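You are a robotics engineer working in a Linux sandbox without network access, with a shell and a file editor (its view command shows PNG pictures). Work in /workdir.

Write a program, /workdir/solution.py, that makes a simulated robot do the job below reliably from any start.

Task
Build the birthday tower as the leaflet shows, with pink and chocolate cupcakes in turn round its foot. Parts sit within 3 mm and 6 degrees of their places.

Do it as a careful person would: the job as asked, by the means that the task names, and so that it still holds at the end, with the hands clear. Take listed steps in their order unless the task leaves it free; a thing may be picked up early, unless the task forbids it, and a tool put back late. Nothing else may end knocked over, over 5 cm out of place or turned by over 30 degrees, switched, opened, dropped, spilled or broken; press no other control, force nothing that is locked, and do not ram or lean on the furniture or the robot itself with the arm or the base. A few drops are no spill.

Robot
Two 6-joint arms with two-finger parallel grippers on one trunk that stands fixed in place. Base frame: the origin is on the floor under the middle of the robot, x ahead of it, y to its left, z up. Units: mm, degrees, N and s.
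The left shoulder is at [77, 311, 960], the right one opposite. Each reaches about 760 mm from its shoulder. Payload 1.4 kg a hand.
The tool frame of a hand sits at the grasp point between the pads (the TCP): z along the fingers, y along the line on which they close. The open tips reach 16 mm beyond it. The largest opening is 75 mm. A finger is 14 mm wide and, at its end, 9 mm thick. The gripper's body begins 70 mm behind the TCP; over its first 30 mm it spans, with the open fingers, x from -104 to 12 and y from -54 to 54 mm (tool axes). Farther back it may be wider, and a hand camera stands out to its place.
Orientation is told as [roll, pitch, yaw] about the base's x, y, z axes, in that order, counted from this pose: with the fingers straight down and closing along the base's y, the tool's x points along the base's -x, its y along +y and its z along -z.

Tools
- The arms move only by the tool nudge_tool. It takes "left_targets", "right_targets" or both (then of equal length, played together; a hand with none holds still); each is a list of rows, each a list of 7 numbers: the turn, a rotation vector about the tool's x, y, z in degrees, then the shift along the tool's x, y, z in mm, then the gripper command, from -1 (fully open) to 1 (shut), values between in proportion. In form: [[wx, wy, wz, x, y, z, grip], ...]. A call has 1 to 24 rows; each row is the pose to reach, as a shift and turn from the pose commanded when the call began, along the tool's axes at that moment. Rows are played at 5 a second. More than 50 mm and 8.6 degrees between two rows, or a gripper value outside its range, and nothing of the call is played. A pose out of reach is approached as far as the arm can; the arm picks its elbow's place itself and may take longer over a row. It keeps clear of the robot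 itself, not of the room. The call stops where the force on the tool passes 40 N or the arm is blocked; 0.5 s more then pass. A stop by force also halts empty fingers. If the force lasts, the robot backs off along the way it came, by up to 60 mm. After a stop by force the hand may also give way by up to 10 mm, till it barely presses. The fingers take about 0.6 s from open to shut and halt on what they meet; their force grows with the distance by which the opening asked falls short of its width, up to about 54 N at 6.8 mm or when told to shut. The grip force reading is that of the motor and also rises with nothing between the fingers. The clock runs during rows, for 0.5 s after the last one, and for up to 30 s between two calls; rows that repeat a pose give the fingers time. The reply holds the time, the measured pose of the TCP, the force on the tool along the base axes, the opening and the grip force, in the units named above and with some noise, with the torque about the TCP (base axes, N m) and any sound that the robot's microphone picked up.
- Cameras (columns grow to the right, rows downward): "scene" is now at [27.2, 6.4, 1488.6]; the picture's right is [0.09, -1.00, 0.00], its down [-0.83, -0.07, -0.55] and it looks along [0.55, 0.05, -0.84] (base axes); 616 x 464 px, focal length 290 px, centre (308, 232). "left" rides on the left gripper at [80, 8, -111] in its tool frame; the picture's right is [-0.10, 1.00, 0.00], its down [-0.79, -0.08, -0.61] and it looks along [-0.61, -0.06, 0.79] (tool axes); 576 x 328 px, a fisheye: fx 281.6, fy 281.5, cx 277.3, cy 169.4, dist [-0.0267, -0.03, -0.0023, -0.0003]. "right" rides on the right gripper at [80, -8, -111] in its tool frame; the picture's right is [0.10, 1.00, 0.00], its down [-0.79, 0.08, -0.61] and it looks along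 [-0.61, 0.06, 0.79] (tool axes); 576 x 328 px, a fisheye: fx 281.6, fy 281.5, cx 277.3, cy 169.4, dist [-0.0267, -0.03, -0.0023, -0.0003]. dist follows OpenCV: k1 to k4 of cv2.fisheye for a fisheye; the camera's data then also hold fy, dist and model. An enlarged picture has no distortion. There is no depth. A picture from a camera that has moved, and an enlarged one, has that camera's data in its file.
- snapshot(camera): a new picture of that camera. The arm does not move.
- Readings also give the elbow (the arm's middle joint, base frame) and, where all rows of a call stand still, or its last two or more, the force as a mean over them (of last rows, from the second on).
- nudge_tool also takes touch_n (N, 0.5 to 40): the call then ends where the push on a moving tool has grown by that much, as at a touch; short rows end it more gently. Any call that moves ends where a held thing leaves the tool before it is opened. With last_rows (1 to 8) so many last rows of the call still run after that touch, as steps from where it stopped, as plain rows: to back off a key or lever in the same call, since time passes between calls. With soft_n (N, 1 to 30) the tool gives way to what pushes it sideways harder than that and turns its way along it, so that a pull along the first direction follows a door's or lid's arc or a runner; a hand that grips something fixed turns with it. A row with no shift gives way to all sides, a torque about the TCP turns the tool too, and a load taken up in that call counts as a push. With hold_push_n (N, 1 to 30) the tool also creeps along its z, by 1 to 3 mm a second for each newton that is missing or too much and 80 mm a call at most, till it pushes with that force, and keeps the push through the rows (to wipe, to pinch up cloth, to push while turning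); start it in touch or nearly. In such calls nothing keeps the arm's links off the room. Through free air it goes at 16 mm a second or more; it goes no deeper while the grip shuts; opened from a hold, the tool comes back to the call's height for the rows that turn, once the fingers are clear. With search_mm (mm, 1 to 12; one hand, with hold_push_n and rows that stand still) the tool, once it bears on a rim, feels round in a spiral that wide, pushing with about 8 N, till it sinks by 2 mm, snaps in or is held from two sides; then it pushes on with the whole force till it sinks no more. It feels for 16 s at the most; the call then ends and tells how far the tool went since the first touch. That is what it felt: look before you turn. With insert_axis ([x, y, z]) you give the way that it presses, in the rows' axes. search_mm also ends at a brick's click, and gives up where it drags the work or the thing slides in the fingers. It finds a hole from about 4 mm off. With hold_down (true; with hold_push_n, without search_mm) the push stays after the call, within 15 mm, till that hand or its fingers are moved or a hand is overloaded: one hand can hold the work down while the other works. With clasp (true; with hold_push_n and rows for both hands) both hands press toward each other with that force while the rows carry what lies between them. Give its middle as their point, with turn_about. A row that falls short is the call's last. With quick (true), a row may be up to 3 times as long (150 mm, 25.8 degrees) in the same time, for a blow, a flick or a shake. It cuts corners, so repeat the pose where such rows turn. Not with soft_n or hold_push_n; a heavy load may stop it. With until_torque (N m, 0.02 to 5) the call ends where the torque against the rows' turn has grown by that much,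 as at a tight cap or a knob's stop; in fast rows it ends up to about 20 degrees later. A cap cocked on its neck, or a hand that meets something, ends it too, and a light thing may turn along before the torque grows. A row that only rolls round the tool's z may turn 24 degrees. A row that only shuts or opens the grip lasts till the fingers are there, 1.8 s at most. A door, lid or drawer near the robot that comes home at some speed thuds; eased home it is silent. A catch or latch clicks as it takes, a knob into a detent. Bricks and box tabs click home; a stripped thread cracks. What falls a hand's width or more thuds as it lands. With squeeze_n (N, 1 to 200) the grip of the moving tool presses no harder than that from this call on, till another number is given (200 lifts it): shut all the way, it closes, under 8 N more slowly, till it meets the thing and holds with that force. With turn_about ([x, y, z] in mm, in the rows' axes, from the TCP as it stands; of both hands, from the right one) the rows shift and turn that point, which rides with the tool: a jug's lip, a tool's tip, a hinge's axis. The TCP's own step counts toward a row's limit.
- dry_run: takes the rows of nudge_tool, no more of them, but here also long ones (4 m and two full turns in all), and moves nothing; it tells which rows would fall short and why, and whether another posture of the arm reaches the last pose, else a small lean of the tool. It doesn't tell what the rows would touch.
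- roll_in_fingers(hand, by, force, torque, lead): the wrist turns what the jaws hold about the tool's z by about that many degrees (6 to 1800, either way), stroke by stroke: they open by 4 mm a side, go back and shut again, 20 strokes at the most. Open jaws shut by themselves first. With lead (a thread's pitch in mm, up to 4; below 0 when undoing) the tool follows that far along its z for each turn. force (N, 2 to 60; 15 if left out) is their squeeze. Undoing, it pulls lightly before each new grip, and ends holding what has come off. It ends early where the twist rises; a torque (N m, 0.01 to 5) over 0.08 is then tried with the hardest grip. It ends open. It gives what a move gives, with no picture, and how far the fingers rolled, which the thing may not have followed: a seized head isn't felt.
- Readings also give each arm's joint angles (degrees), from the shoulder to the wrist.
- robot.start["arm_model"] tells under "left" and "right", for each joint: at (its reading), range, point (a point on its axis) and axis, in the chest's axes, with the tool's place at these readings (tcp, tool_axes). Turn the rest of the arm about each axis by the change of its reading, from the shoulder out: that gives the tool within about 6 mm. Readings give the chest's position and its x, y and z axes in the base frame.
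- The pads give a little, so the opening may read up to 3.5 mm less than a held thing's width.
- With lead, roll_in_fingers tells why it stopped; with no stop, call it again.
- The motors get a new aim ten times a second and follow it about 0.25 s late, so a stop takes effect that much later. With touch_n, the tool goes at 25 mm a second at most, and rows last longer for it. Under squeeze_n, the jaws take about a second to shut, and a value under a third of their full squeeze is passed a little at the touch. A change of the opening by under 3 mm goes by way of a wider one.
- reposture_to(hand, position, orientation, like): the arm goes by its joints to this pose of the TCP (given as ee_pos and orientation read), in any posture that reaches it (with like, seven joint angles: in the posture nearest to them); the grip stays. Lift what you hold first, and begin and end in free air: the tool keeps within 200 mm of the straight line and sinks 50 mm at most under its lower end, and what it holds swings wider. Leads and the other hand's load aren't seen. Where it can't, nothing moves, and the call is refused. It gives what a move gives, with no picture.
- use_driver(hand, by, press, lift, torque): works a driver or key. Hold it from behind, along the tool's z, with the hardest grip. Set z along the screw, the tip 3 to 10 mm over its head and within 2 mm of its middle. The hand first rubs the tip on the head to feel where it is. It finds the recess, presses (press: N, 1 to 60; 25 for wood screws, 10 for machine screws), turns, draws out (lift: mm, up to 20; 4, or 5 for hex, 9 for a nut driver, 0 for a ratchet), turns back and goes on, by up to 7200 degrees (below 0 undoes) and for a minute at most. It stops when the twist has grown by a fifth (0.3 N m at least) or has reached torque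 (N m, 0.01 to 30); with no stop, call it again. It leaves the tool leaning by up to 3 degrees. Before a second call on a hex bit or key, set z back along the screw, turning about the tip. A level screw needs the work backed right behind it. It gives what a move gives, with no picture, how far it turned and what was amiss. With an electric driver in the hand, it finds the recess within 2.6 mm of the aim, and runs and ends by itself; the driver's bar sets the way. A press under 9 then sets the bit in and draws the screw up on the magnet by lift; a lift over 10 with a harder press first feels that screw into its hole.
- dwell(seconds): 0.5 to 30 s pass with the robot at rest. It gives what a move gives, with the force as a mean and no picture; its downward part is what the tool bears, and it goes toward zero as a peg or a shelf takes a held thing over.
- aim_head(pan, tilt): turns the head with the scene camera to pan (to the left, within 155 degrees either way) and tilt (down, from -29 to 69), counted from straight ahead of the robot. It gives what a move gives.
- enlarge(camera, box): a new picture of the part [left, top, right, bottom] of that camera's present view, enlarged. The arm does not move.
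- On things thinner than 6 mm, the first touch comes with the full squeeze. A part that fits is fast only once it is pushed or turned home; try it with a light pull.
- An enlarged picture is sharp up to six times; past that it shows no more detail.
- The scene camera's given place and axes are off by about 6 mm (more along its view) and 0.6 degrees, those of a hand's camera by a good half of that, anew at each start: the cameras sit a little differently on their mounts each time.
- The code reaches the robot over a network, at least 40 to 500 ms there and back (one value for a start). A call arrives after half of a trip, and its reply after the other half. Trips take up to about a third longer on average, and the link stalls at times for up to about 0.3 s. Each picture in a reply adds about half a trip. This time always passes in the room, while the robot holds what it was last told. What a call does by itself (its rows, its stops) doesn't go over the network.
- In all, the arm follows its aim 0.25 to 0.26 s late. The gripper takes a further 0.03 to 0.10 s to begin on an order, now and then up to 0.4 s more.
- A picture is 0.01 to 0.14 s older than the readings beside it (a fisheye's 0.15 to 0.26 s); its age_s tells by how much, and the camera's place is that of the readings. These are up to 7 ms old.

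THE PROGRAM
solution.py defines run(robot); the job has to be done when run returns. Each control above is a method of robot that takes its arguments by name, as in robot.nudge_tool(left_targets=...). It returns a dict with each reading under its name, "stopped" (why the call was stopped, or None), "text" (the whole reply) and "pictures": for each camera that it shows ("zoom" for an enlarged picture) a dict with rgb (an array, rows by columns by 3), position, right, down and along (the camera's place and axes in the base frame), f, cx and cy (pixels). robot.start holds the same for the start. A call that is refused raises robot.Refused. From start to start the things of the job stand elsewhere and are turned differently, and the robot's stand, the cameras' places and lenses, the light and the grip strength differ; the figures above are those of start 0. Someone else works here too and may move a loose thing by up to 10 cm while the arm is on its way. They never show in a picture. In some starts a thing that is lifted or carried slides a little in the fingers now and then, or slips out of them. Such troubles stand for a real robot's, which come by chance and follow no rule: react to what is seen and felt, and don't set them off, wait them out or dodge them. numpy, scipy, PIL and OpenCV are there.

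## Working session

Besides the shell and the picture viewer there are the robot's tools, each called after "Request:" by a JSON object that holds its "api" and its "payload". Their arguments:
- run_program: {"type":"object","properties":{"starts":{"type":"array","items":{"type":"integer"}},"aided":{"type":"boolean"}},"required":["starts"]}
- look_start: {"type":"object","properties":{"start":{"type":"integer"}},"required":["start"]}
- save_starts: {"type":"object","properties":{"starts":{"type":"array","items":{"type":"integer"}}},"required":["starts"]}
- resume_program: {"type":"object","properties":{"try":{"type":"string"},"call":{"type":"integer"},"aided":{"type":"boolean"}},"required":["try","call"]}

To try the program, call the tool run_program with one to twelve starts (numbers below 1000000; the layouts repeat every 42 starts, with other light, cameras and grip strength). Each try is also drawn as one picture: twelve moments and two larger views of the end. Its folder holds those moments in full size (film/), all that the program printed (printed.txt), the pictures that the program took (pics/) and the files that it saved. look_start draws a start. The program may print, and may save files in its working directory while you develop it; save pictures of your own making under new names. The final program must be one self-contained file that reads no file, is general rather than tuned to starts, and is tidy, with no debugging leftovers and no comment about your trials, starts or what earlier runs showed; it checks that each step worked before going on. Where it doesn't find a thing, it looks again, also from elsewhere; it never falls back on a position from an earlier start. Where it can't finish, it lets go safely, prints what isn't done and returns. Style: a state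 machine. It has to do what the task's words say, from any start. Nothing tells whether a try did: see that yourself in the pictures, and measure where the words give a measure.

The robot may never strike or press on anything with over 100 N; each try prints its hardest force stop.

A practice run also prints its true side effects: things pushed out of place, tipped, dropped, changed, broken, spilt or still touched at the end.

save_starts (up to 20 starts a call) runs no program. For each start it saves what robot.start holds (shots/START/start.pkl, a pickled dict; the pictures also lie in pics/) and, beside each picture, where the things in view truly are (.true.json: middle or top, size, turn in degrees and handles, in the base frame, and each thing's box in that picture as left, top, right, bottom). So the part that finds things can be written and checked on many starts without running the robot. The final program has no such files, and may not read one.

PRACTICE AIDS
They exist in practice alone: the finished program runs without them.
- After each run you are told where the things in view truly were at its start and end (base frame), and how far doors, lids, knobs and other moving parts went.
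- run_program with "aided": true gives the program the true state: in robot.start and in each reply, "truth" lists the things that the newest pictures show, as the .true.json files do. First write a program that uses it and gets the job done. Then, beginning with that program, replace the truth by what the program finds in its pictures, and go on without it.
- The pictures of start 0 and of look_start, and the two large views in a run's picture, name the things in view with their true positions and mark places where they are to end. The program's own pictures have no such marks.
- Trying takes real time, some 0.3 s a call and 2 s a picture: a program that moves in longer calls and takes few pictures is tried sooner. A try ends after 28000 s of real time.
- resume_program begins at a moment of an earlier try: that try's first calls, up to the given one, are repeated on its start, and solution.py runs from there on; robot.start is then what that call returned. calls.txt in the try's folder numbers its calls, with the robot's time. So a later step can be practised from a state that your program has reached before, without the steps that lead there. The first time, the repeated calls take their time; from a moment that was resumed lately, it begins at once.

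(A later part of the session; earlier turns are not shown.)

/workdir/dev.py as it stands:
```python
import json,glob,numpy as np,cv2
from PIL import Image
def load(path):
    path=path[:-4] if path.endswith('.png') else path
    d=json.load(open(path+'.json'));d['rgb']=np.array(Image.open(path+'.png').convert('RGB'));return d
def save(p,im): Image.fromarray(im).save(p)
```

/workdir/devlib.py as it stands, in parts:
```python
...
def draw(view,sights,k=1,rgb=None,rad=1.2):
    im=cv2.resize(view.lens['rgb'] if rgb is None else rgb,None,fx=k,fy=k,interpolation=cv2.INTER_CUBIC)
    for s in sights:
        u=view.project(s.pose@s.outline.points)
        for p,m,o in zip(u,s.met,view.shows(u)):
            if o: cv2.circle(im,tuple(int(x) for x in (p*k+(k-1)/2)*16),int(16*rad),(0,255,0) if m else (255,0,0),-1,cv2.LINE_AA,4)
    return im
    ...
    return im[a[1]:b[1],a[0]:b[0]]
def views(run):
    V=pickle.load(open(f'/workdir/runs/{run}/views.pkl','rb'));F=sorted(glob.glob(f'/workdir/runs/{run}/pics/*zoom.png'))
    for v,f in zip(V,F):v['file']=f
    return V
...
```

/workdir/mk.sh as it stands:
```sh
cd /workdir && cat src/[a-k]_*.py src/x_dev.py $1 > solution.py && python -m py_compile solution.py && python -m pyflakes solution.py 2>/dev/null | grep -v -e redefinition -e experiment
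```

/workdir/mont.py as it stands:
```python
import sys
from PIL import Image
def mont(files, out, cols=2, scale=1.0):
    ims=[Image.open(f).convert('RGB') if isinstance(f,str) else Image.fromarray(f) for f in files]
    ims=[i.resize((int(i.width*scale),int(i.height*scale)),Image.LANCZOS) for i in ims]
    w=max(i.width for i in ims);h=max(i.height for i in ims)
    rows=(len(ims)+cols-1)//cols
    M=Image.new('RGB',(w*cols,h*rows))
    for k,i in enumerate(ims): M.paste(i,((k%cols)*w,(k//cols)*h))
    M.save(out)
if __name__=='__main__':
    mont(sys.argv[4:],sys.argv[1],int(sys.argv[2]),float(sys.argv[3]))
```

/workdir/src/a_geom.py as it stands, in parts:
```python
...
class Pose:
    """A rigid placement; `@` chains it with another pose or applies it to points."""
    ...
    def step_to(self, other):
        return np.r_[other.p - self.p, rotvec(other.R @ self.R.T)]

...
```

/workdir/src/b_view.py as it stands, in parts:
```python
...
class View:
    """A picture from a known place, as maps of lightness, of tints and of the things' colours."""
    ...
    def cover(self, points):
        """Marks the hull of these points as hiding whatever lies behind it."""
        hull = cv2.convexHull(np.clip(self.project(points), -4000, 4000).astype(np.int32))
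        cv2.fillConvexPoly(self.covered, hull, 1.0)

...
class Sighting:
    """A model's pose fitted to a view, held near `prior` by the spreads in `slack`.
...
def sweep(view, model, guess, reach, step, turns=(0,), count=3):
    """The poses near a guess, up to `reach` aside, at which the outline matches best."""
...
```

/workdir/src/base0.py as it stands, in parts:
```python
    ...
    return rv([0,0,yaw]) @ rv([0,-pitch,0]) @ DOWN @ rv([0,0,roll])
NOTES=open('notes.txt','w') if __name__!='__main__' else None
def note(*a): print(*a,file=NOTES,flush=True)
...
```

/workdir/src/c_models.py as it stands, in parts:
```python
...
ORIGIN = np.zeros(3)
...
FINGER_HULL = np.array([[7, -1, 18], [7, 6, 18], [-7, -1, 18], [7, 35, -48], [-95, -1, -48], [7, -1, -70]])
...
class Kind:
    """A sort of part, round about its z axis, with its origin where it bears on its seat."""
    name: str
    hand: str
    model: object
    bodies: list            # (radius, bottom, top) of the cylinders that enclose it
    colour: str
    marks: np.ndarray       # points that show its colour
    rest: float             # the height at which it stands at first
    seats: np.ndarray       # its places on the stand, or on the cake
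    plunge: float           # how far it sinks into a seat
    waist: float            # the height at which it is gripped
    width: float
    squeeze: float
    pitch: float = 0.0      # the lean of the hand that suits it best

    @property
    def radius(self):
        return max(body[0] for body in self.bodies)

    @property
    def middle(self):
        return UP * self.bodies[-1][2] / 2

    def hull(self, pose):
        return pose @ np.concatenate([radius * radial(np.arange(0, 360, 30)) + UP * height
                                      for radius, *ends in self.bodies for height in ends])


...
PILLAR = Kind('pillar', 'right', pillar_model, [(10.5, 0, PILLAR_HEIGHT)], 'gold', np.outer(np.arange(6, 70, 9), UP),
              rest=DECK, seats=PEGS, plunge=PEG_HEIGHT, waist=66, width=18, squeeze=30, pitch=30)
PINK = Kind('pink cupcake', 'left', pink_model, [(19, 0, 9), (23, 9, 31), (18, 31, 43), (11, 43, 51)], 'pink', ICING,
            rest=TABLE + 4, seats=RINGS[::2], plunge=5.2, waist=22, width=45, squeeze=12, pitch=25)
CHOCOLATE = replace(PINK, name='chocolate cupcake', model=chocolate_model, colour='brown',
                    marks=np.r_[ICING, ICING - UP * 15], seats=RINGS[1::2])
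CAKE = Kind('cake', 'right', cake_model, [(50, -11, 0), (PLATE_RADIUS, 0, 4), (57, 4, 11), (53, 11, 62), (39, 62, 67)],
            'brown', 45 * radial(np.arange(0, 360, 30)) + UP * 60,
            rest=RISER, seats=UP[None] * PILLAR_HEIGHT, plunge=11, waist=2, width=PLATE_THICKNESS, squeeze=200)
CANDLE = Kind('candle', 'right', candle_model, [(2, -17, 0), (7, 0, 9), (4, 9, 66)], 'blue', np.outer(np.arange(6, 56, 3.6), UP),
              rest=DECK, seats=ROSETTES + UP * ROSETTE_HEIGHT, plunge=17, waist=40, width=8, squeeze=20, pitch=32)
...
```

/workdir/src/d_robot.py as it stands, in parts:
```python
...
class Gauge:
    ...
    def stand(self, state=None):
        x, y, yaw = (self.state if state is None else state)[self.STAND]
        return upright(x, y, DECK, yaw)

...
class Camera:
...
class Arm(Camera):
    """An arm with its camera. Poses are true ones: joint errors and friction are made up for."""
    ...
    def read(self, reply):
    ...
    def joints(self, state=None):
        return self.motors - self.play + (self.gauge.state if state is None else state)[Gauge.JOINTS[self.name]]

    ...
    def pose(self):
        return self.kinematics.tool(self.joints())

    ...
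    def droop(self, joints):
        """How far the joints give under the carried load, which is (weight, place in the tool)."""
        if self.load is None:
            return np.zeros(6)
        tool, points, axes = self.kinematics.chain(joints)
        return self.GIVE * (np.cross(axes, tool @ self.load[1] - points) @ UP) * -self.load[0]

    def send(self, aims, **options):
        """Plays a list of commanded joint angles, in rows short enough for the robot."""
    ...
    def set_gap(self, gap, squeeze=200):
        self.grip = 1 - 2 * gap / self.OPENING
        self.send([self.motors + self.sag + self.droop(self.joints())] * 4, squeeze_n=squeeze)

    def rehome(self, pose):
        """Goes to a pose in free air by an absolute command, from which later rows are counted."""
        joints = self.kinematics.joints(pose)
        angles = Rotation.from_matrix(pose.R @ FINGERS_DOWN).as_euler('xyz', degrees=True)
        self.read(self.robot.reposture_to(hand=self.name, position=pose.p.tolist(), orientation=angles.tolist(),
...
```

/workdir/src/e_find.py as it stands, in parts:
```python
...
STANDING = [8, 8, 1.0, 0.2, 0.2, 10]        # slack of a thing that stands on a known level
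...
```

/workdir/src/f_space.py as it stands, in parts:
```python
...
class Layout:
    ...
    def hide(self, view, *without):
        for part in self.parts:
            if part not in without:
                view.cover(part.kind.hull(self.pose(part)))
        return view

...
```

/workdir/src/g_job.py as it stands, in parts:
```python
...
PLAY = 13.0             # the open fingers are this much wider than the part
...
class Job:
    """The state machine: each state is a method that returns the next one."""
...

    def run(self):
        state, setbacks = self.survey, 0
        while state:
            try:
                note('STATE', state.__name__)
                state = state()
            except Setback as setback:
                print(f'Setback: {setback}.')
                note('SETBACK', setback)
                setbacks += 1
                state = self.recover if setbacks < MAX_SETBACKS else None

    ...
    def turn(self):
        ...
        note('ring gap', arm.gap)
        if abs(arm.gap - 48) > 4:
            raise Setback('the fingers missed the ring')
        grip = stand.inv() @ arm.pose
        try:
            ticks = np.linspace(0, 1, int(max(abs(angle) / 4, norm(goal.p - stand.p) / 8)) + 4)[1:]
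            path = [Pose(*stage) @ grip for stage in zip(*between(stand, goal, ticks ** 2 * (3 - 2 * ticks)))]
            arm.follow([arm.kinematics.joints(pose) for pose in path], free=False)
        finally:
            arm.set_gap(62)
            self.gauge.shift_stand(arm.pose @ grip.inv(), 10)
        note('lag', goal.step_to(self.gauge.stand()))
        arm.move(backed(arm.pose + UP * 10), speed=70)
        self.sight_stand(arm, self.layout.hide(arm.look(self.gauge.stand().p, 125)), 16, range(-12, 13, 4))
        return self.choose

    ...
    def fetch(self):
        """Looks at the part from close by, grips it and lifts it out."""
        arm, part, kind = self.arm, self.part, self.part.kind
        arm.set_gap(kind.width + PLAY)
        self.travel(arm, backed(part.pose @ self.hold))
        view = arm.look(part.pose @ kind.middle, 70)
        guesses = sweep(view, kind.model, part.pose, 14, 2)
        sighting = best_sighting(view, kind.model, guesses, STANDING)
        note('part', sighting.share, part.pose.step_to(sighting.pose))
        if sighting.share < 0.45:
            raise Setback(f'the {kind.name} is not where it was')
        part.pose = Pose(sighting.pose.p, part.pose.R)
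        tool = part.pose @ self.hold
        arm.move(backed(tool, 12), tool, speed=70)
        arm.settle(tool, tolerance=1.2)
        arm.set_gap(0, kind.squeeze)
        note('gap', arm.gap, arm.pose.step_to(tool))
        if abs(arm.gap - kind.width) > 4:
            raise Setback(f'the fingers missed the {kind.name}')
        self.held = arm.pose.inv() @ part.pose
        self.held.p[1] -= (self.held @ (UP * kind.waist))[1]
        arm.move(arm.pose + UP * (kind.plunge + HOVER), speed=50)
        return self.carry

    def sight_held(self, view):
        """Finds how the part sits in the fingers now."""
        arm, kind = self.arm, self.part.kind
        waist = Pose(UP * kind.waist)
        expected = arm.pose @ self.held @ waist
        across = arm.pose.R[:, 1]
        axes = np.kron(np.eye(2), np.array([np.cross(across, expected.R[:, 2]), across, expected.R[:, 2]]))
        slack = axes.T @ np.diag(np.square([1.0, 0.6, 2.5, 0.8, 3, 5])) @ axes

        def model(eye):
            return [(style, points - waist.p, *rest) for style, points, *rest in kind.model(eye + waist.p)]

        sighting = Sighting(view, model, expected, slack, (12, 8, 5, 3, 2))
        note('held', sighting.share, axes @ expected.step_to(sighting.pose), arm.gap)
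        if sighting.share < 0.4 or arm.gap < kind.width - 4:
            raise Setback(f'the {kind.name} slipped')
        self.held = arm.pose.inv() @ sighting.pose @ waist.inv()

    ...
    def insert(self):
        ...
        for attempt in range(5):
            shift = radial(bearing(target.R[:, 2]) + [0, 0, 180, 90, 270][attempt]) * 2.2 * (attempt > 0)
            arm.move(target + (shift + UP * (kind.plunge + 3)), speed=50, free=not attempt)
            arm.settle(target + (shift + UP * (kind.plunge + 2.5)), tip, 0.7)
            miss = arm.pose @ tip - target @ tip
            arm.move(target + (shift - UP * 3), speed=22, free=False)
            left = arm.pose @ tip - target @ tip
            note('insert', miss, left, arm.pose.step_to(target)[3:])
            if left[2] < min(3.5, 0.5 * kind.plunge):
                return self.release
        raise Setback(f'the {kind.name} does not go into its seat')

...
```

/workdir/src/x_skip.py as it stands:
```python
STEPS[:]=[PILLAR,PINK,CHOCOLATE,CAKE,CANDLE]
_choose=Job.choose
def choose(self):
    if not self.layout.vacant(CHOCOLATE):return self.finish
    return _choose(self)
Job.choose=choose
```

View /workdir/runs/013_start2/film.png

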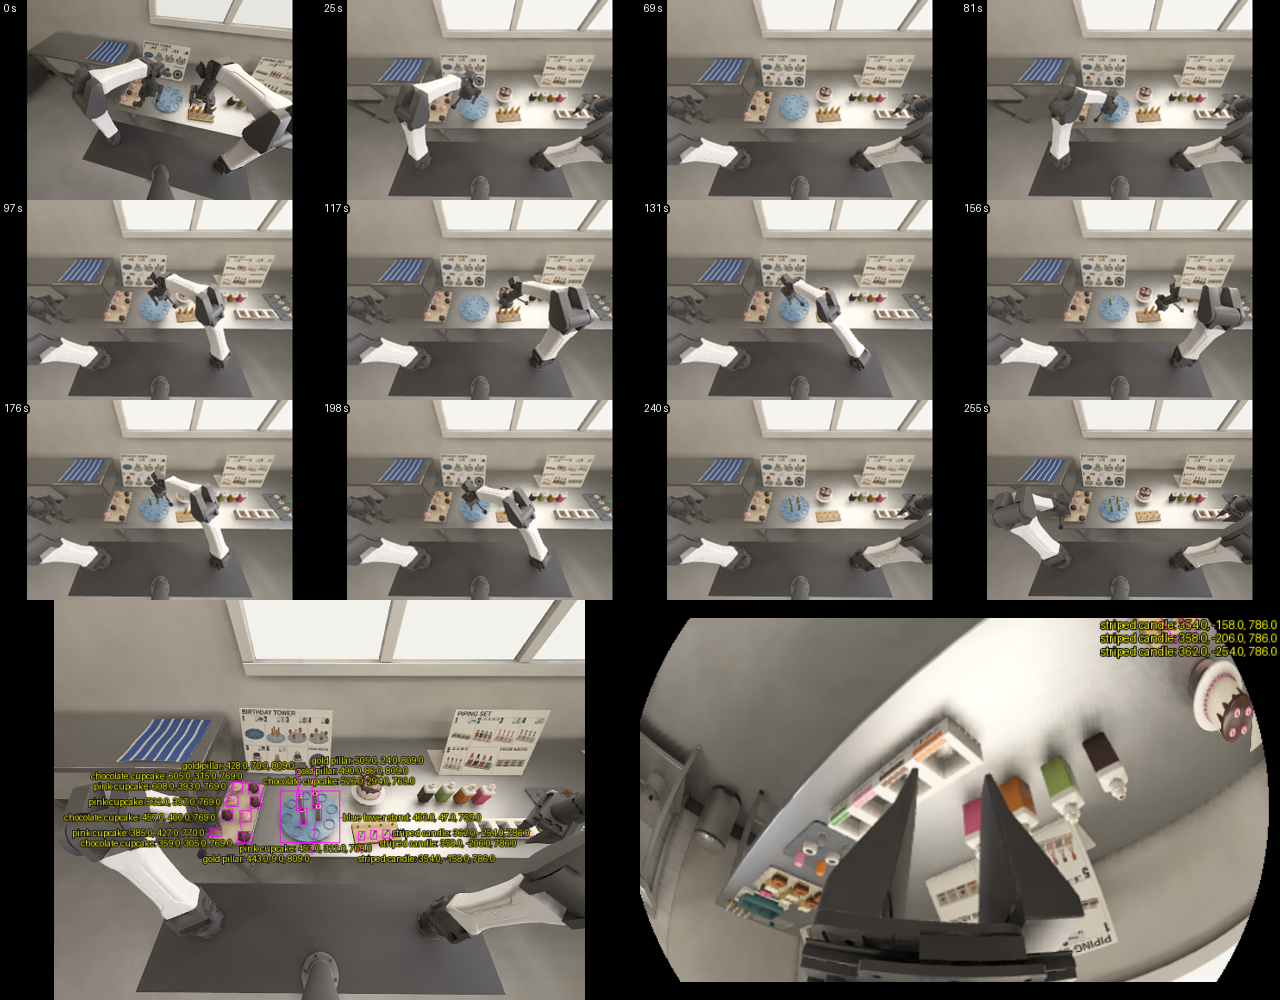

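```bash
cd /workdir; cat > solution.py <<'E'
def run(robot):
    for n in (4,):
        for k in range(2):
            r=robot.nudge_tool(left_targets=[[0,0,0,0,0,0,1]]*4,squeeze_n=n)
            print(n,r['time'],r['left_finger_gap'],r['left_grasp_force'],r['left_ee_pos'])
    print(r['text'])
    robot.enlarge(camera='left',box=[150,20,410,300])
    r=robot.nudge_tool(left_targets=[[0,0,0,0,0,-10*k,1] for k in range(1,5)])
    print(r['time'],r['left_finger_gap'],r['left_grasp_force'],r['left_ee_pos'])
    robot.enlarge(camera='left',box=[150,20,410,300])
E
```

```text
(no output)
```

Request:
{"api": "resume_program", "payload": {"try": "013_start2", "call": 134}}

```text
start 2: the program ran to its end; ended at 258 s after 5 calls; force stops 0; side effects: tw cupcake0 is still touched; picture: runs/014_start2/film.png
truly, at the start (base frame, mm): blue tower stand middle [477.0, 53.0, 759.0], turned -81.0 degrees; pink cupcake middle [386.0, 426.0, 769.0], turned -89.0 degrees; chocolate cupcake middle [359.0, 305.0, 769.0], turned -14.0 degrees; pink cupcake middle [453.0, 322.0, 769.0], turned 91.0 degrees; chocolate cupcake middle [457.0, 400.0, 769.0], turned 138.0 degrees; pink cupcake middle [532.0, 397.0, 769.0], turned -175.0 degrees; chocolate cupcake middle [526.0, 294.0, 769.0], turned -136.0 degrees; pink cupcake middle [608.0, 393.0, 769.0], turned -81.0 degrees; chocolate cupcake middle [605.0, 315.0, 769.0], turned -34.0 degrees; gold pillar middle [404.0, -154.0, 809.0], turned -85.0 degrees; striped candle middle [354.0, -158.0, 786.0], turned -85.0 degrees; gold pillar middle [408.0, -202.0, 809.0], turned -85.0 degrees; striped candle middle [358.0, -206.0, 786.0], turned -85.0 degrees; gold pillar middle [412.0, -250.0, 809.0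], turned -85.0 degrees; striped candle middle [362.0, -254.0, 786.0], turned -85.0 degrees; gold pillar middle [416.0, -298.0, 809.0], turned -85.0 degrees
truly, at the end (base frame, mm): blue tower stand middle [467.0, 48.0, 759.0], turned -76.0 degrees; pink cupcake middle [372.0, 421.0, 803.0], turned -89.0 degrees; chocolate cupcake middle [359.0, 305.0, 769.0], turned -14.0 degrees; pink cupcake middle [453.0, 322.0, 769.0], turned 91.0 degrees; chocolate cupcake middle [457.0, 400.0, 769.0], turned 138.0 degrees; pink cupcake middle [532.0, 397.0, 769.0], turned -175.0 degrees; chocolate cupcake middle [526.0, 294.0, 769.0], turned -136.0 degrees; pink cupcake middle [608.0, 393.0, 769.0], turned -81.0 degrees; chocolate cupcake middle [605.0, 315.0, 769.0], turned -34.0 degrees; gold pillar middle [491.0, 87.0, 809.0], turned -117.0 degrees; striped candle middle [354.0, -158.0, 786.0], turned -85.0 degrees; gold pillar middle [444.0, 10.0, 809.0], turned -57.0 degrees; striped candle middle [358.0, -206.0, 786.0], turned -85.0 degrees; gold pillar middle [429.0, 72.0, 809.0], turned -106.0 degrees; striped candle middle [362.0, -254.0, 786.0], turned -85.0 degrees; gold pillar middle [506.0, 25.0, 809.0], turned -116.0 degrees
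4 255.0 37.4 4.3 [385.6, 427.2, 771.5]
4 256.5 37.4 4.5 [385.8, 427.4, 771.8]
time: 256.5
left_ee_pos: [385.8, 427.4, 771.8]
left_orientation: [-1.0, -24.7, 20.1]
left_force: [-1.6, -0.5, 0.1]
left_mean force: [-1.29, -0.54, -0.25]
left_wrist_torque: [0.03, -0.05, 0.0]
left_finger_gap: 37.4
left_grasp_force: 4.5
left_joint angles: [-22.0, 23.9, 0.0, 129.7, 1.7, 88.2, -1.7]
left_elbow: [177.1, 349.4, 1198.6]
right_ee_pos: [241.4, -542.9, 1021.8]
right_orientation: [-0.7, -15.7, -44.5]
right_force: [0.8, -0.7, 0.7]
right_mean force: [0.64, -0.4, 0.75]
right_wrist_torque: [-0.05, 0.02, 0.02]
right_finger_gap: 30.9
right_grasp_force: 0.1
right_joint angles: [-52.9, 2.5, 0.0, 91.9, 70.0, 88.4, -8.1]
right_elbow: [77.3, -325.1, 1225.3]
left joints allow a turn about the tool's z of: [120.0, -120.0]
chest position: [0.2, 0.0, 959.9]
chest axes: [[1.0, 0.0, 0.0], [0.0, 1.0, 0.0], [0.0, 0.0, 1.0]]
head pan, tilt: [-0.1, 55.0]
258.1 37.4 4.5 [373.0, 422.6, 805.7]
```

```bash
cd /workdir; ls runs/014_start2/pics | head; ls runs/013_start2/pics | tail -4; python mont.py tmp/m.png 3 0.8 $(ls runs/013_start2/pics/*zoom.png | tail -1) runs/014_start2/pics/*zoom.png
```

```text
164_zoom.json
164_zoom.png
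166_zoom.json
166_zoom.png
146_zoom.json
146_zoom.png
153_zoom.json
153_zoom.png
```

View /workdir/tmp/m.png

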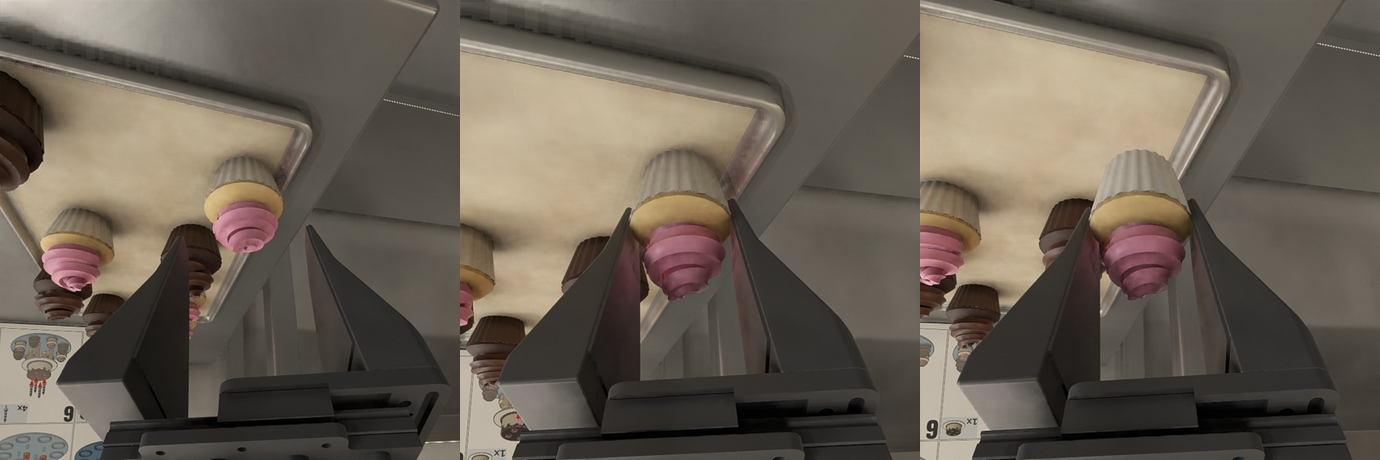

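```bash
cd /workdir; cat > solution.py <<'E'
def run(robot):
    for n in (1,2,3,4,5,6,7,8):
        for k in range(2 if n==1 else 1):
            r=robot.nudge_tool(left_targets=[[0,0,0,0,0,0,1]]*4,squeeze_n=n)
            print(n,r['time'],r['left_finger_gap'],r['left_grasp_force'],r['left_ee_pos'])
    robot.enlarge(camera='left',box=[150,20,410,300])
E
```

```text
(no output)
```

Request:
{"api": "resume_program", "payload": {"try": "013_start2", "call": 134}}

```text
start 2: the program ran to its end; ended at 267 s after 10 calls; force stops 0; side effects: tw cupcake0 is still touched; picture: runs/015_start2/film.png
truly, at the start (base frame, mm): blue tower stand middle [477.0, 53.0, 759.0], turned -81.0 degrees; pink cupcake middle [386.0, 426.0, 769.0], turned -89.0 degrees; chocolate cupcake middle [359.0, 305.0, 769.0], turned -14.0 degrees; pink cupcake middle [453.0, 322.0, 769.0], turned 91.0 degrees; chocolate cupcake middle [457.0, 400.0, 769.0], turned 138.0 degrees; pink cupcake middle [532.0, 397.0, 769.0], turned -175.0 degrees; chocolate cupcake middle [526.0, 294.0, 769.0], turned -136.0 degrees; pink cupcake middle [608.0, 393.0, 769.0], turned -81.0 degrees; chocolate cupcake middle [605.0, 315.0, 769.0], turned -34.0 degrees; gold pillar middle [404.0, -154.0, 809.0], turned -85.0 degrees; striped candle middle [354.0, -158.0, 786.0], turned -85.0 degrees; gold pillar middle [408.0, -202.0, 809.0], turned -85.0 degrees; striped candle middle [358.0, -206.0, 786.0], turned -85.0 degrees; gold pillar middle [412.0, -250.0, 809.0], turned -85.0 degrees; striped candle middle [362.0, -254.0, 786.0], turned -85.0 degrees; gold pillar middle [416.0, -298.0, 809.0], turned -85.0 degrees
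truly, at the end (base frame, mm): blue tower stand middle [467.0, 48.0, 759.0], turned -76.0 degrees; pink cupcake middle [386.0, 427.0, 770.0], turned -89.0 degrees; chocolate cupcake middle [359.0, 305.0, 769.0], turned -14.0 degrees; pink cupcake middle [453.0, 322.0, 769.0], turned 91.0 degrees; chocolate cupcake middle [457.0, 400.0, 769.0], turned 138.0 degrees; pink cupcake middle [532.0, 397.0, 769.0], turned -175.0 degrees; chocolate cupcake middle [526.0, 294.0, 769.0], turned -136.0 degrees; pink cupcake middle [608.0, 393.0, 769.0], turned -81.0 degrees; chocolate cupcake middle [605.0, 315.0, 769.0], turned -34.0 degrees; gold pillar middle [491.0, 87.0, 809.0], turned -117.0 degrees; striped candle middle [354.0, -158.0, 786.0], turned -85.0 degrees; gold pillar middle [444.0, 10.0, 809.0], turned -57.0 degrees; striped candle middle [358.0, -206.0, 786.0], turned -85.0 degrees; gold pillar middle [429.0, 72.0, 809.0], turned -106.0 degrees; striped candle middle [362.0, -254.0, 786.0], turned -85.0 degrees; gold pillar middle [506.0, 25.0, 809.0], turned -116.0 degrees
1 255.3 42.2 1.1 [385.5, 427.2, 771.5]
1 256.8 42.2 1.3 [385.5, 427.2, 771.5]
2 258.2 37.8 3.9 [385.6, 427.4, 771.6]
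3 259.6 37.8 3.4 [385.6, 427.4, 771.6]
4 261.1 37.8 3.5 [385.6, 427.4, 771.6]
5 262.5 37.8 4.1 [385.8, 427.6, 771.9]
6 263.9 37.8 4.0 [385.8, 427.7, 771.9]
7 265.4 34.2 6.7 [385.8, 427.9, 771.9]
8 266.8 34.2 6.3 [385.9, 427.9, 772.0]
```

```bash
cd /workdir; ls runs/013_start2/pics | wc -l; ls runs/013_start2/pics | head -30 | tr '\n' ' '; cat > src/x_dev.py <<'E'


# ---- development hooks
import pickle,time,traceback,io,os
NOTES=open('notes.txt','w');CALLS=[0,0.];T0=time.time();RESUME=None
def note(*a): print(CALLS[0],'%.0f'%CALLS[1],*[np.round(x,2) if isinstance(x,(np.ndarray,float)) else x for x in a],file=NOTES,flush=True)
np.set_printoptions(precision=2,suppress=True,linewidth=220,legacy='1.25')
VIEWS=[];JOB=[None];STATES={}
def freeze(o,memo):
    if isinstance(o,Kind):return ('kind',o.name)
    if isinstance(o,_Spy):return ('robot',)
    if callable(o) and hasattr(o,'__self__'):return ('state',o.__name__)
    if isinstance(o,dict):return ('dict',[(freeze(k,memo),freeze(v,memo)) for k,v in o.items()]) if 'rgb' not in o else ('lens',{**o,'rgb':o['rgb'].shape})
    if isinstance(o,(list,tuple,set)):return (type(o).__name__,[freeze(v,memo) for v in o])
    if type(o).__name__ in globals() and isinstance(globals()[type(o).__name__],type) and hasattr(o,'__dict__'):
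        if id(o) in memo:return ('ref',id(o))
        memo[id(o)]=o;return ('obj',type(o).__name__,id(o),{k:freeze(v,memo) for k,v in o.__dict__.items()})
    return ('raw',o.copy() if isinstance(o,np.ndarray) else o)
def thaw(t,memo,robot):
    k=t[0]
    if k=='kind':return next(x for x in (PILLAR,PINK,CHOCOLATE,CAKE,CANDLE) if x.name==t[1])
    if k=='robot':return robot
    if k=='state':return getattr(memo['job'],t[1])
    if k=='dict':return {thaw(a,memo,robot):thaw(b,memo,robot) for a,b in t[1]}
    if k=='lens':return {**t[1],'rgb':np.zeros(t[1]['rgb'],'u1')}
    if k in('list','tuple','set'):return {'list':list,'tuple':tuple,'set':set}[k](thaw(v,memo,robot) for v in t[1])
    if k=='ref':return memo[t[1]]
    if k=='obj':
        o=memo[t[2]]=object.__new__(globals()[t[1]]);memo.setdefault('job',o)
        for a,v in t[3].items():setattr(o,a,thaw(v,memo,robot))
        return o
    return t[1].copy() if isinstance(t[1],np.ndarray) else t[1]
def restore(run,call,robot=None,index=0):
    name,t=pickle.load(open(f'/workdir/runs/{run}/states.pkl','rb'))[call][index];j=thaw(t,{},robot);return j,name
def mark(job,state):
    note('STATE',state.__name__);STATES.setdefault(CALLS[0],[]).append((state.__name__,freeze(job,{})))
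def dump():
    pickle.dump(STATES,open('states.pkl','wb'));pickle.dump(VIEWS,open('views.pkl','wb'))
def _keep(self,v,tag):
    j=JOB[0]
    VIEWS.append(dict(cam=self.name,call=CALLS[0],pose=(v.pose.p,v.pose.R),cast=self.cast,tag=tag,lens={**v.lens,'rgb':cv2.imencode('.png' if tag!='pano' else '.jpg',np.clip(v.lens['rgb'],0,255).astype('u1'))[1]},job=freeze(j,{})))
    return v
_look=Camera.look;_pano=Camera.panorama
Camera.look=lambda self,*a,**k:_keep(self,_look(self,*a,**k),'')
Camera.panorama=lambda self,*a,**k:_keep(self,_pano(self,*a,**k),'pano')
class _Spy:
    def __init__(s,r):s.r=r;s.start=r.start;s.Refused=r.Refused
    def __getattr__(s,n):
        f=getattr(s.r,n)
        def g(**k):
            r=f(**k);CALLS[0]+=1;CALLS[1]=r.get('time',CALLS[1]);s.last=r
            for line in r.get('text','').split('\n'):
                if 'thud' in line or 'click' in line or 'sound' in line or 'heard' in line:note('SOUND',line[:200])
            if r.get('stopped'):note('STOPPED',r['stopped'])
            return r
        return g
_settle=Arm.settle
def _settle2(self,goal,point=ORIGIN,*a,**k):
    n=CALLS[0];e=goal@point-self.pose@point;_settle(self,goal,point,*a,**k);note('  settle',CALLS[0]-n,e,goal@point-self.pose@point,self.pose.step_to(goal)[3:])
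Arm.settle=_settle2
def run(robot):
    spy=_Spy(robot);first=None
    if RESUME:
        JOB[0],name=restore(RESUME[0],RESUME[1],spy,*RESUME[2:]);CALLS[0]=RESUME[1];first=getattr(JOB[0],name)
        if 'patch' in globals():patch(JOB[0])
        for arm in JOB[0].arms.values():
            if arm.name+'_ee_pos' in robot.start:arm.read(robot.start)
    else:JOB[0]=Job(spy)
    try:
        if 'experiment' in globals():experiment(JOB[0])
        else:JOB[0].run(first)
    except Exception:note(traceback.format_exc());raise
    finally:dump()
    note('real',time.time()-T0,'cpu',time.process_time())
E
python - <<'E'
import re
s=open('/workdir/src/g_job.py').read()
s=s.replace("""    def run(self):
        state, setbacks = self.survey, 0""","""    def run(self, state=None):
        state, setbacks = state or self.survey, 0""").replace("note('STATE', state.__name__)","mark(self, state)")
s=s.replace("if abs(arm.gap - kind.width) > 4:","if not kind.grips(arm.gap):").replace("or arm.gap < kind.width - 4:","or not kind.grips(arm.gap):")
s=s.replace("if left[2] < min(3.5, 0.5 * kind.plunge):","if left[2] < 0.6 * kind.plunge:")
s=s.replace("sweep(view, kind.model, part.pose, 14, 2)","sweep(view, kind.model, part.pose, 22, 2)")
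open('/workdir/src/g_job.py','w').write(s)
s=open('/workdir/src/c_models.py').read()
s=s.replace("""    pitch: float = 0.0      # the lean of the hand that suits it best
""","""    pitch: float = 0.0      # the lean of the hand that suits it best
    give: float = 3.5       # how much narrower it may read in the fingers

    def grips(self, gap):
        return -self.give < gap - self.width < 3
""").replace("width=45, squeeze=12, pitch=25)","width=45, squeeze=4, pitch=25, give=13)")
open('/workdir/src/c_models.py','w').write(s)
s=open('/workdir/src/d_robot.py').read()
s=s.replace("""        self.grip = 1 - 2 * gap / self.OPENING
        self.send([self.motors + self.sag + self.droop(self.joints())] * 4, squeeze_n=squeeze)
""","""        self.grip = 1 - 2 * gap / self.OPENING
        self.read(self.robot.nudge_tool(**{self.name + '_targets': [[0] * 6 + [self.grip]] * 2}, squeeze_n=squeeze))

    def relax(self):
        \"\"\"Stops pushing on whatever the hand bears against.\"\"\"
        self.send([self.motors + self.sag + self.droop(self.joints())])
""")
open('/workdir/src/d_robot.py','w').write(s)
s=open('/workdir/src/g_job.py').read()
s=s.replace("""        finally:
            arm.set_gap(62)""","""            arm.relax()
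        finally:
            arm.set_gap(62)""").replace("""        arm.set_gap(kind.width + PLAY)
        part.seat, self.held""","""        arm.relax()
        arm.set_gap(kind.width + PLAY)
        part.seat, self.held""")
open('/workdir/src/g_job.py','w').write(s)
s=open('/workdir/devlib.py').read()
a=s.index('def views(run)');b=s.index('PANOS=')
s=s[:a]+'''_d=open('/workdir/src/x_dev.py').read()
exec(_d[_d.index('def freeze'):_d.index('def mark')]);exec(_d[_d.index('class _Spy'):_d.index('_settle=')])
def note(*a): print(*[np.round(x,2) if isinstance(x,(np.ndarray,float)) else x for x in a])
def views(run): return {v['call']:v for v in pickle.load(open(f'/workdir/runs/{run}/views.pkl','rb'))}
def mkview(d,fingers=True):
    j=thaw(d['job'],{},None)
    v=View({**d['lens'],'rgb':cv2.imdecode(d['lens']['rgb'],1)},Pose(*d['pose']),d['cast'])
    if d['cam']!='scene' and fingers:
        a=j.arms[d['cam']]
        for side in (-1,1):v.cover(a.pose@((FINGER_HULL+[0,a.gap/2,0])*[1,side,1]))
    return v,j
'''+s[b:]
open('/workdir/devlib.py','w').write(s)
E
sh mk.sh src/x_skip.py
```

```text
82
000_left.json 000_left.png 000_right.json 000_right.png 000_scene.json 000_scene.png 004_scene.json 004_scene.png 005_zoom.json 005_zoom.png 006_zoom.json 006_zoom.png 007_zoom.json 007_zoom.png 008_zoom.json 008_zoom.png 009_zoom.json 009_zoom.png 010_zoom.json 010_zoom.png 013_zoom.json 013_zoom.png 014_zoom.json 014_zoom.png 016_zoom.json 016_zoom.png 019_zoom.json 019_zoom.png 021_zoom.json 021_zoom.png 
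```

Request:
{"api": "run_program", "payload": {"starts": [2]}}

```text
start 2: the program ran to its end; ended at 107 s after 54 calls; force stops 0; side effects: none; picture: runs/016_start2/film.png
truly, at the start (base frame, mm): blue tower stand middle [477.0, 53.0, 759.0], turned -81.0 degrees; pink cupcake middle [386.0, 426.0, 769.0], turned -89.0 degrees; chocolate cupcake middle [359.0, 305.0, 769.0], turned -14.0 degrees; pink cupcake middle [453.0, 322.0, 769.0], turned 91.0 degrees; chocolate cupcake middle [457.0, 400.0, 769.0], turned 138.0 degrees; pink cupcake middle [532.0, 397.0, 769.0], turned -175.0 degrees; chocolate cupcake middle [526.0, 294.0, 769.0], turned -136.0 degrees; pink cupcake middle [608.0, 393.0, 769.0], turned -81.0 degrees; chocolate cupcake middle [605.0, 315.0, 769.0], turned -34.0 degrees; gold pillar middle [404.0, -154.0, 809.0], turned -85.0 degrees; striped candle middle [354.0, -158.0, 786.0], turned -85.0 degrees; gold pillar middle [408.0, -202.0, 809.0], turned -85.0 degrees; striped candle middle [358.0, -206.0, 786.0], turned -85.0 degrees; gold pillar middle [412.0, -250.0, 809.0], turned -85.0 degrees; striped candle middle [362.0, -254.0, 786.0], turned -85.0 degrees; gold pillar middle [416.0, -298.0, 809.0], turned -85.0 degrees
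truly, at the end (base frame, mm): blue tower stand middle [466.0, 48.0, 759.0], turned -76.0 degrees; pink cupcake middle [386.0, 426.0, 769.0], turned -89.0 degrees; chocolate cupcake middle [359.0, 305.0, 769.0], turned -14.0 degrees; pink cupcake middle [453.0, 322.0, 769.0], turned 91.0 degrees; chocolate cupcake middle [457.0, 400.0, 769.0], turned 138.0 degrees; pink cupcake middle [532.0, 397.0, 769.0], turned -175.0 degrees; chocolate cupcake middle [526.0, 294.0, 769.0], turned -136.0 degrees; pink cupcake middle [608.0, 393.0, 769.0], turned -81.0 degrees; chocolate cupcake middle [605.0, 315.0, 769.0], turned -34.0 degrees; gold pillar middle [404.0, -154.0, 809.0], turned -85.0 degrees; striped candle middle [354.0, -158.0, 786.0], turned -85.0 degrees; gold pillar middle [408.0, -202.0, 809.0], turned -85.0 degrees; striped candle middle [358.0, -206.0, 786.0], turned -85.0 degrees; gold pillar middle [412.0, -250.0, 809.0], turned -85.0 degrees; striped candle middle [362.0, -254.0, 786.0], turned -85.0 degrees; gold pillar middle [416.0, -298.0, 809.0], turned -85.0 degrees
Setback: the pillar is not where it was.
```

```bash
cd /workdir; export OMP_NUM_THREADS=1; tail -14 runs/016_start2/notes.txt; cat > t1.py <<'E'
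from devlib import *
V=views('016_start2');print(list(V))
ims=[]
for c in list(V)[-6:]:
    v,j=mkview(V[c]);
    if c==54:
        p=j.part;gs=sweep(v,p.kind.model,p.pose,22,2,count=6);S=[Sighting(v,p.kind.model,g,STANDING) for g in gs]
        for g,s in zip(gs,S):print(g.p,s.pose.p,s.share)
        ims.append(draw(v,S[:3]))
    else:
        j.layout.hide(v)
        S=Sighting(v,stand_model,j.gauge.stand(),[30,30,30,6,6,10],(20,14,10,8,6,4,3,2));print(c,S.share);ims.append(draw(v,[S]))
mont(ims,'tmp/m.png',3,0.8)
E
python t1.py
```

```text
39 74 STATE choose
41 81 STATE calibrate
44 87 stand right 0.78 [ 5.72 16.86 11.31  0.05 -3.76  3.03]
47 92 stand right 0.75 [ 2.94 -1.1  -0.68 -0.12 -0.76 -0.4 ]
49 97 stand right 0.9 [ 0.66  0.43  1.2   0.02 -0.15 -0.17]
51 101 stand right 0.78 [ 0.45  1.58  0.93  0.33 -0.04  0.39]
51 101 [  0.72  -0.56   0.85  -0.53  -0.1   -2.73   2.37   1.14  -4.18   0.12   0.15   0.06  -1.88   0.13   0.61   2.49  -1.6    2.31  -1.85  -3.09   1.09  -0.24   0.12   0.23  -2.01   2.89  -9.29  -0.05   0.1    0.43 462.59
  43.44  12.69]
51 101 STATE choose
51 101 plan pillar [ 403.   -155.18  762.  ] 0 8.0 30.0
51 101 STATE fetch
54 107 part 0.42 [-8.98 -7.92 -0.56 -0.01  0.05 -9.33]
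54 107 SETBACK the pillar is not where it was
54 107 real 100.58 cpu 30.33
[10, 12, 13, 15, 17, 19, 27, 30, 39, 44, 45, 47, 49, 51, 54]
44 0.09814323607427056
45 0.7961956521739131
47 0.7519582245430809
49 0.8979057591623036
51 0.7791798107255521
[ 395.   -161.18  762.  ] [ 394.02 -163.1   761.44] 0.42028985507246375
[ 399.   -157.18  762.  ] [ 398.77 -158.99  761.97] 0.30666666666666664
[ 393.   -153.18  762.  ] [ 393.42 -152.63  762.21] 0.35294117647058826
[ 395.   -147.18  762.  ] [ 393.52 -148.87  762.26] 0.3333333333333333
[ 395.   -167.18  762.  ] [ 394.42 -163.46  761.72] 0.4
[ 391.   -141.18  762.  ] [ 392.19 -141.29  762.17] 0.3283582089552239
```

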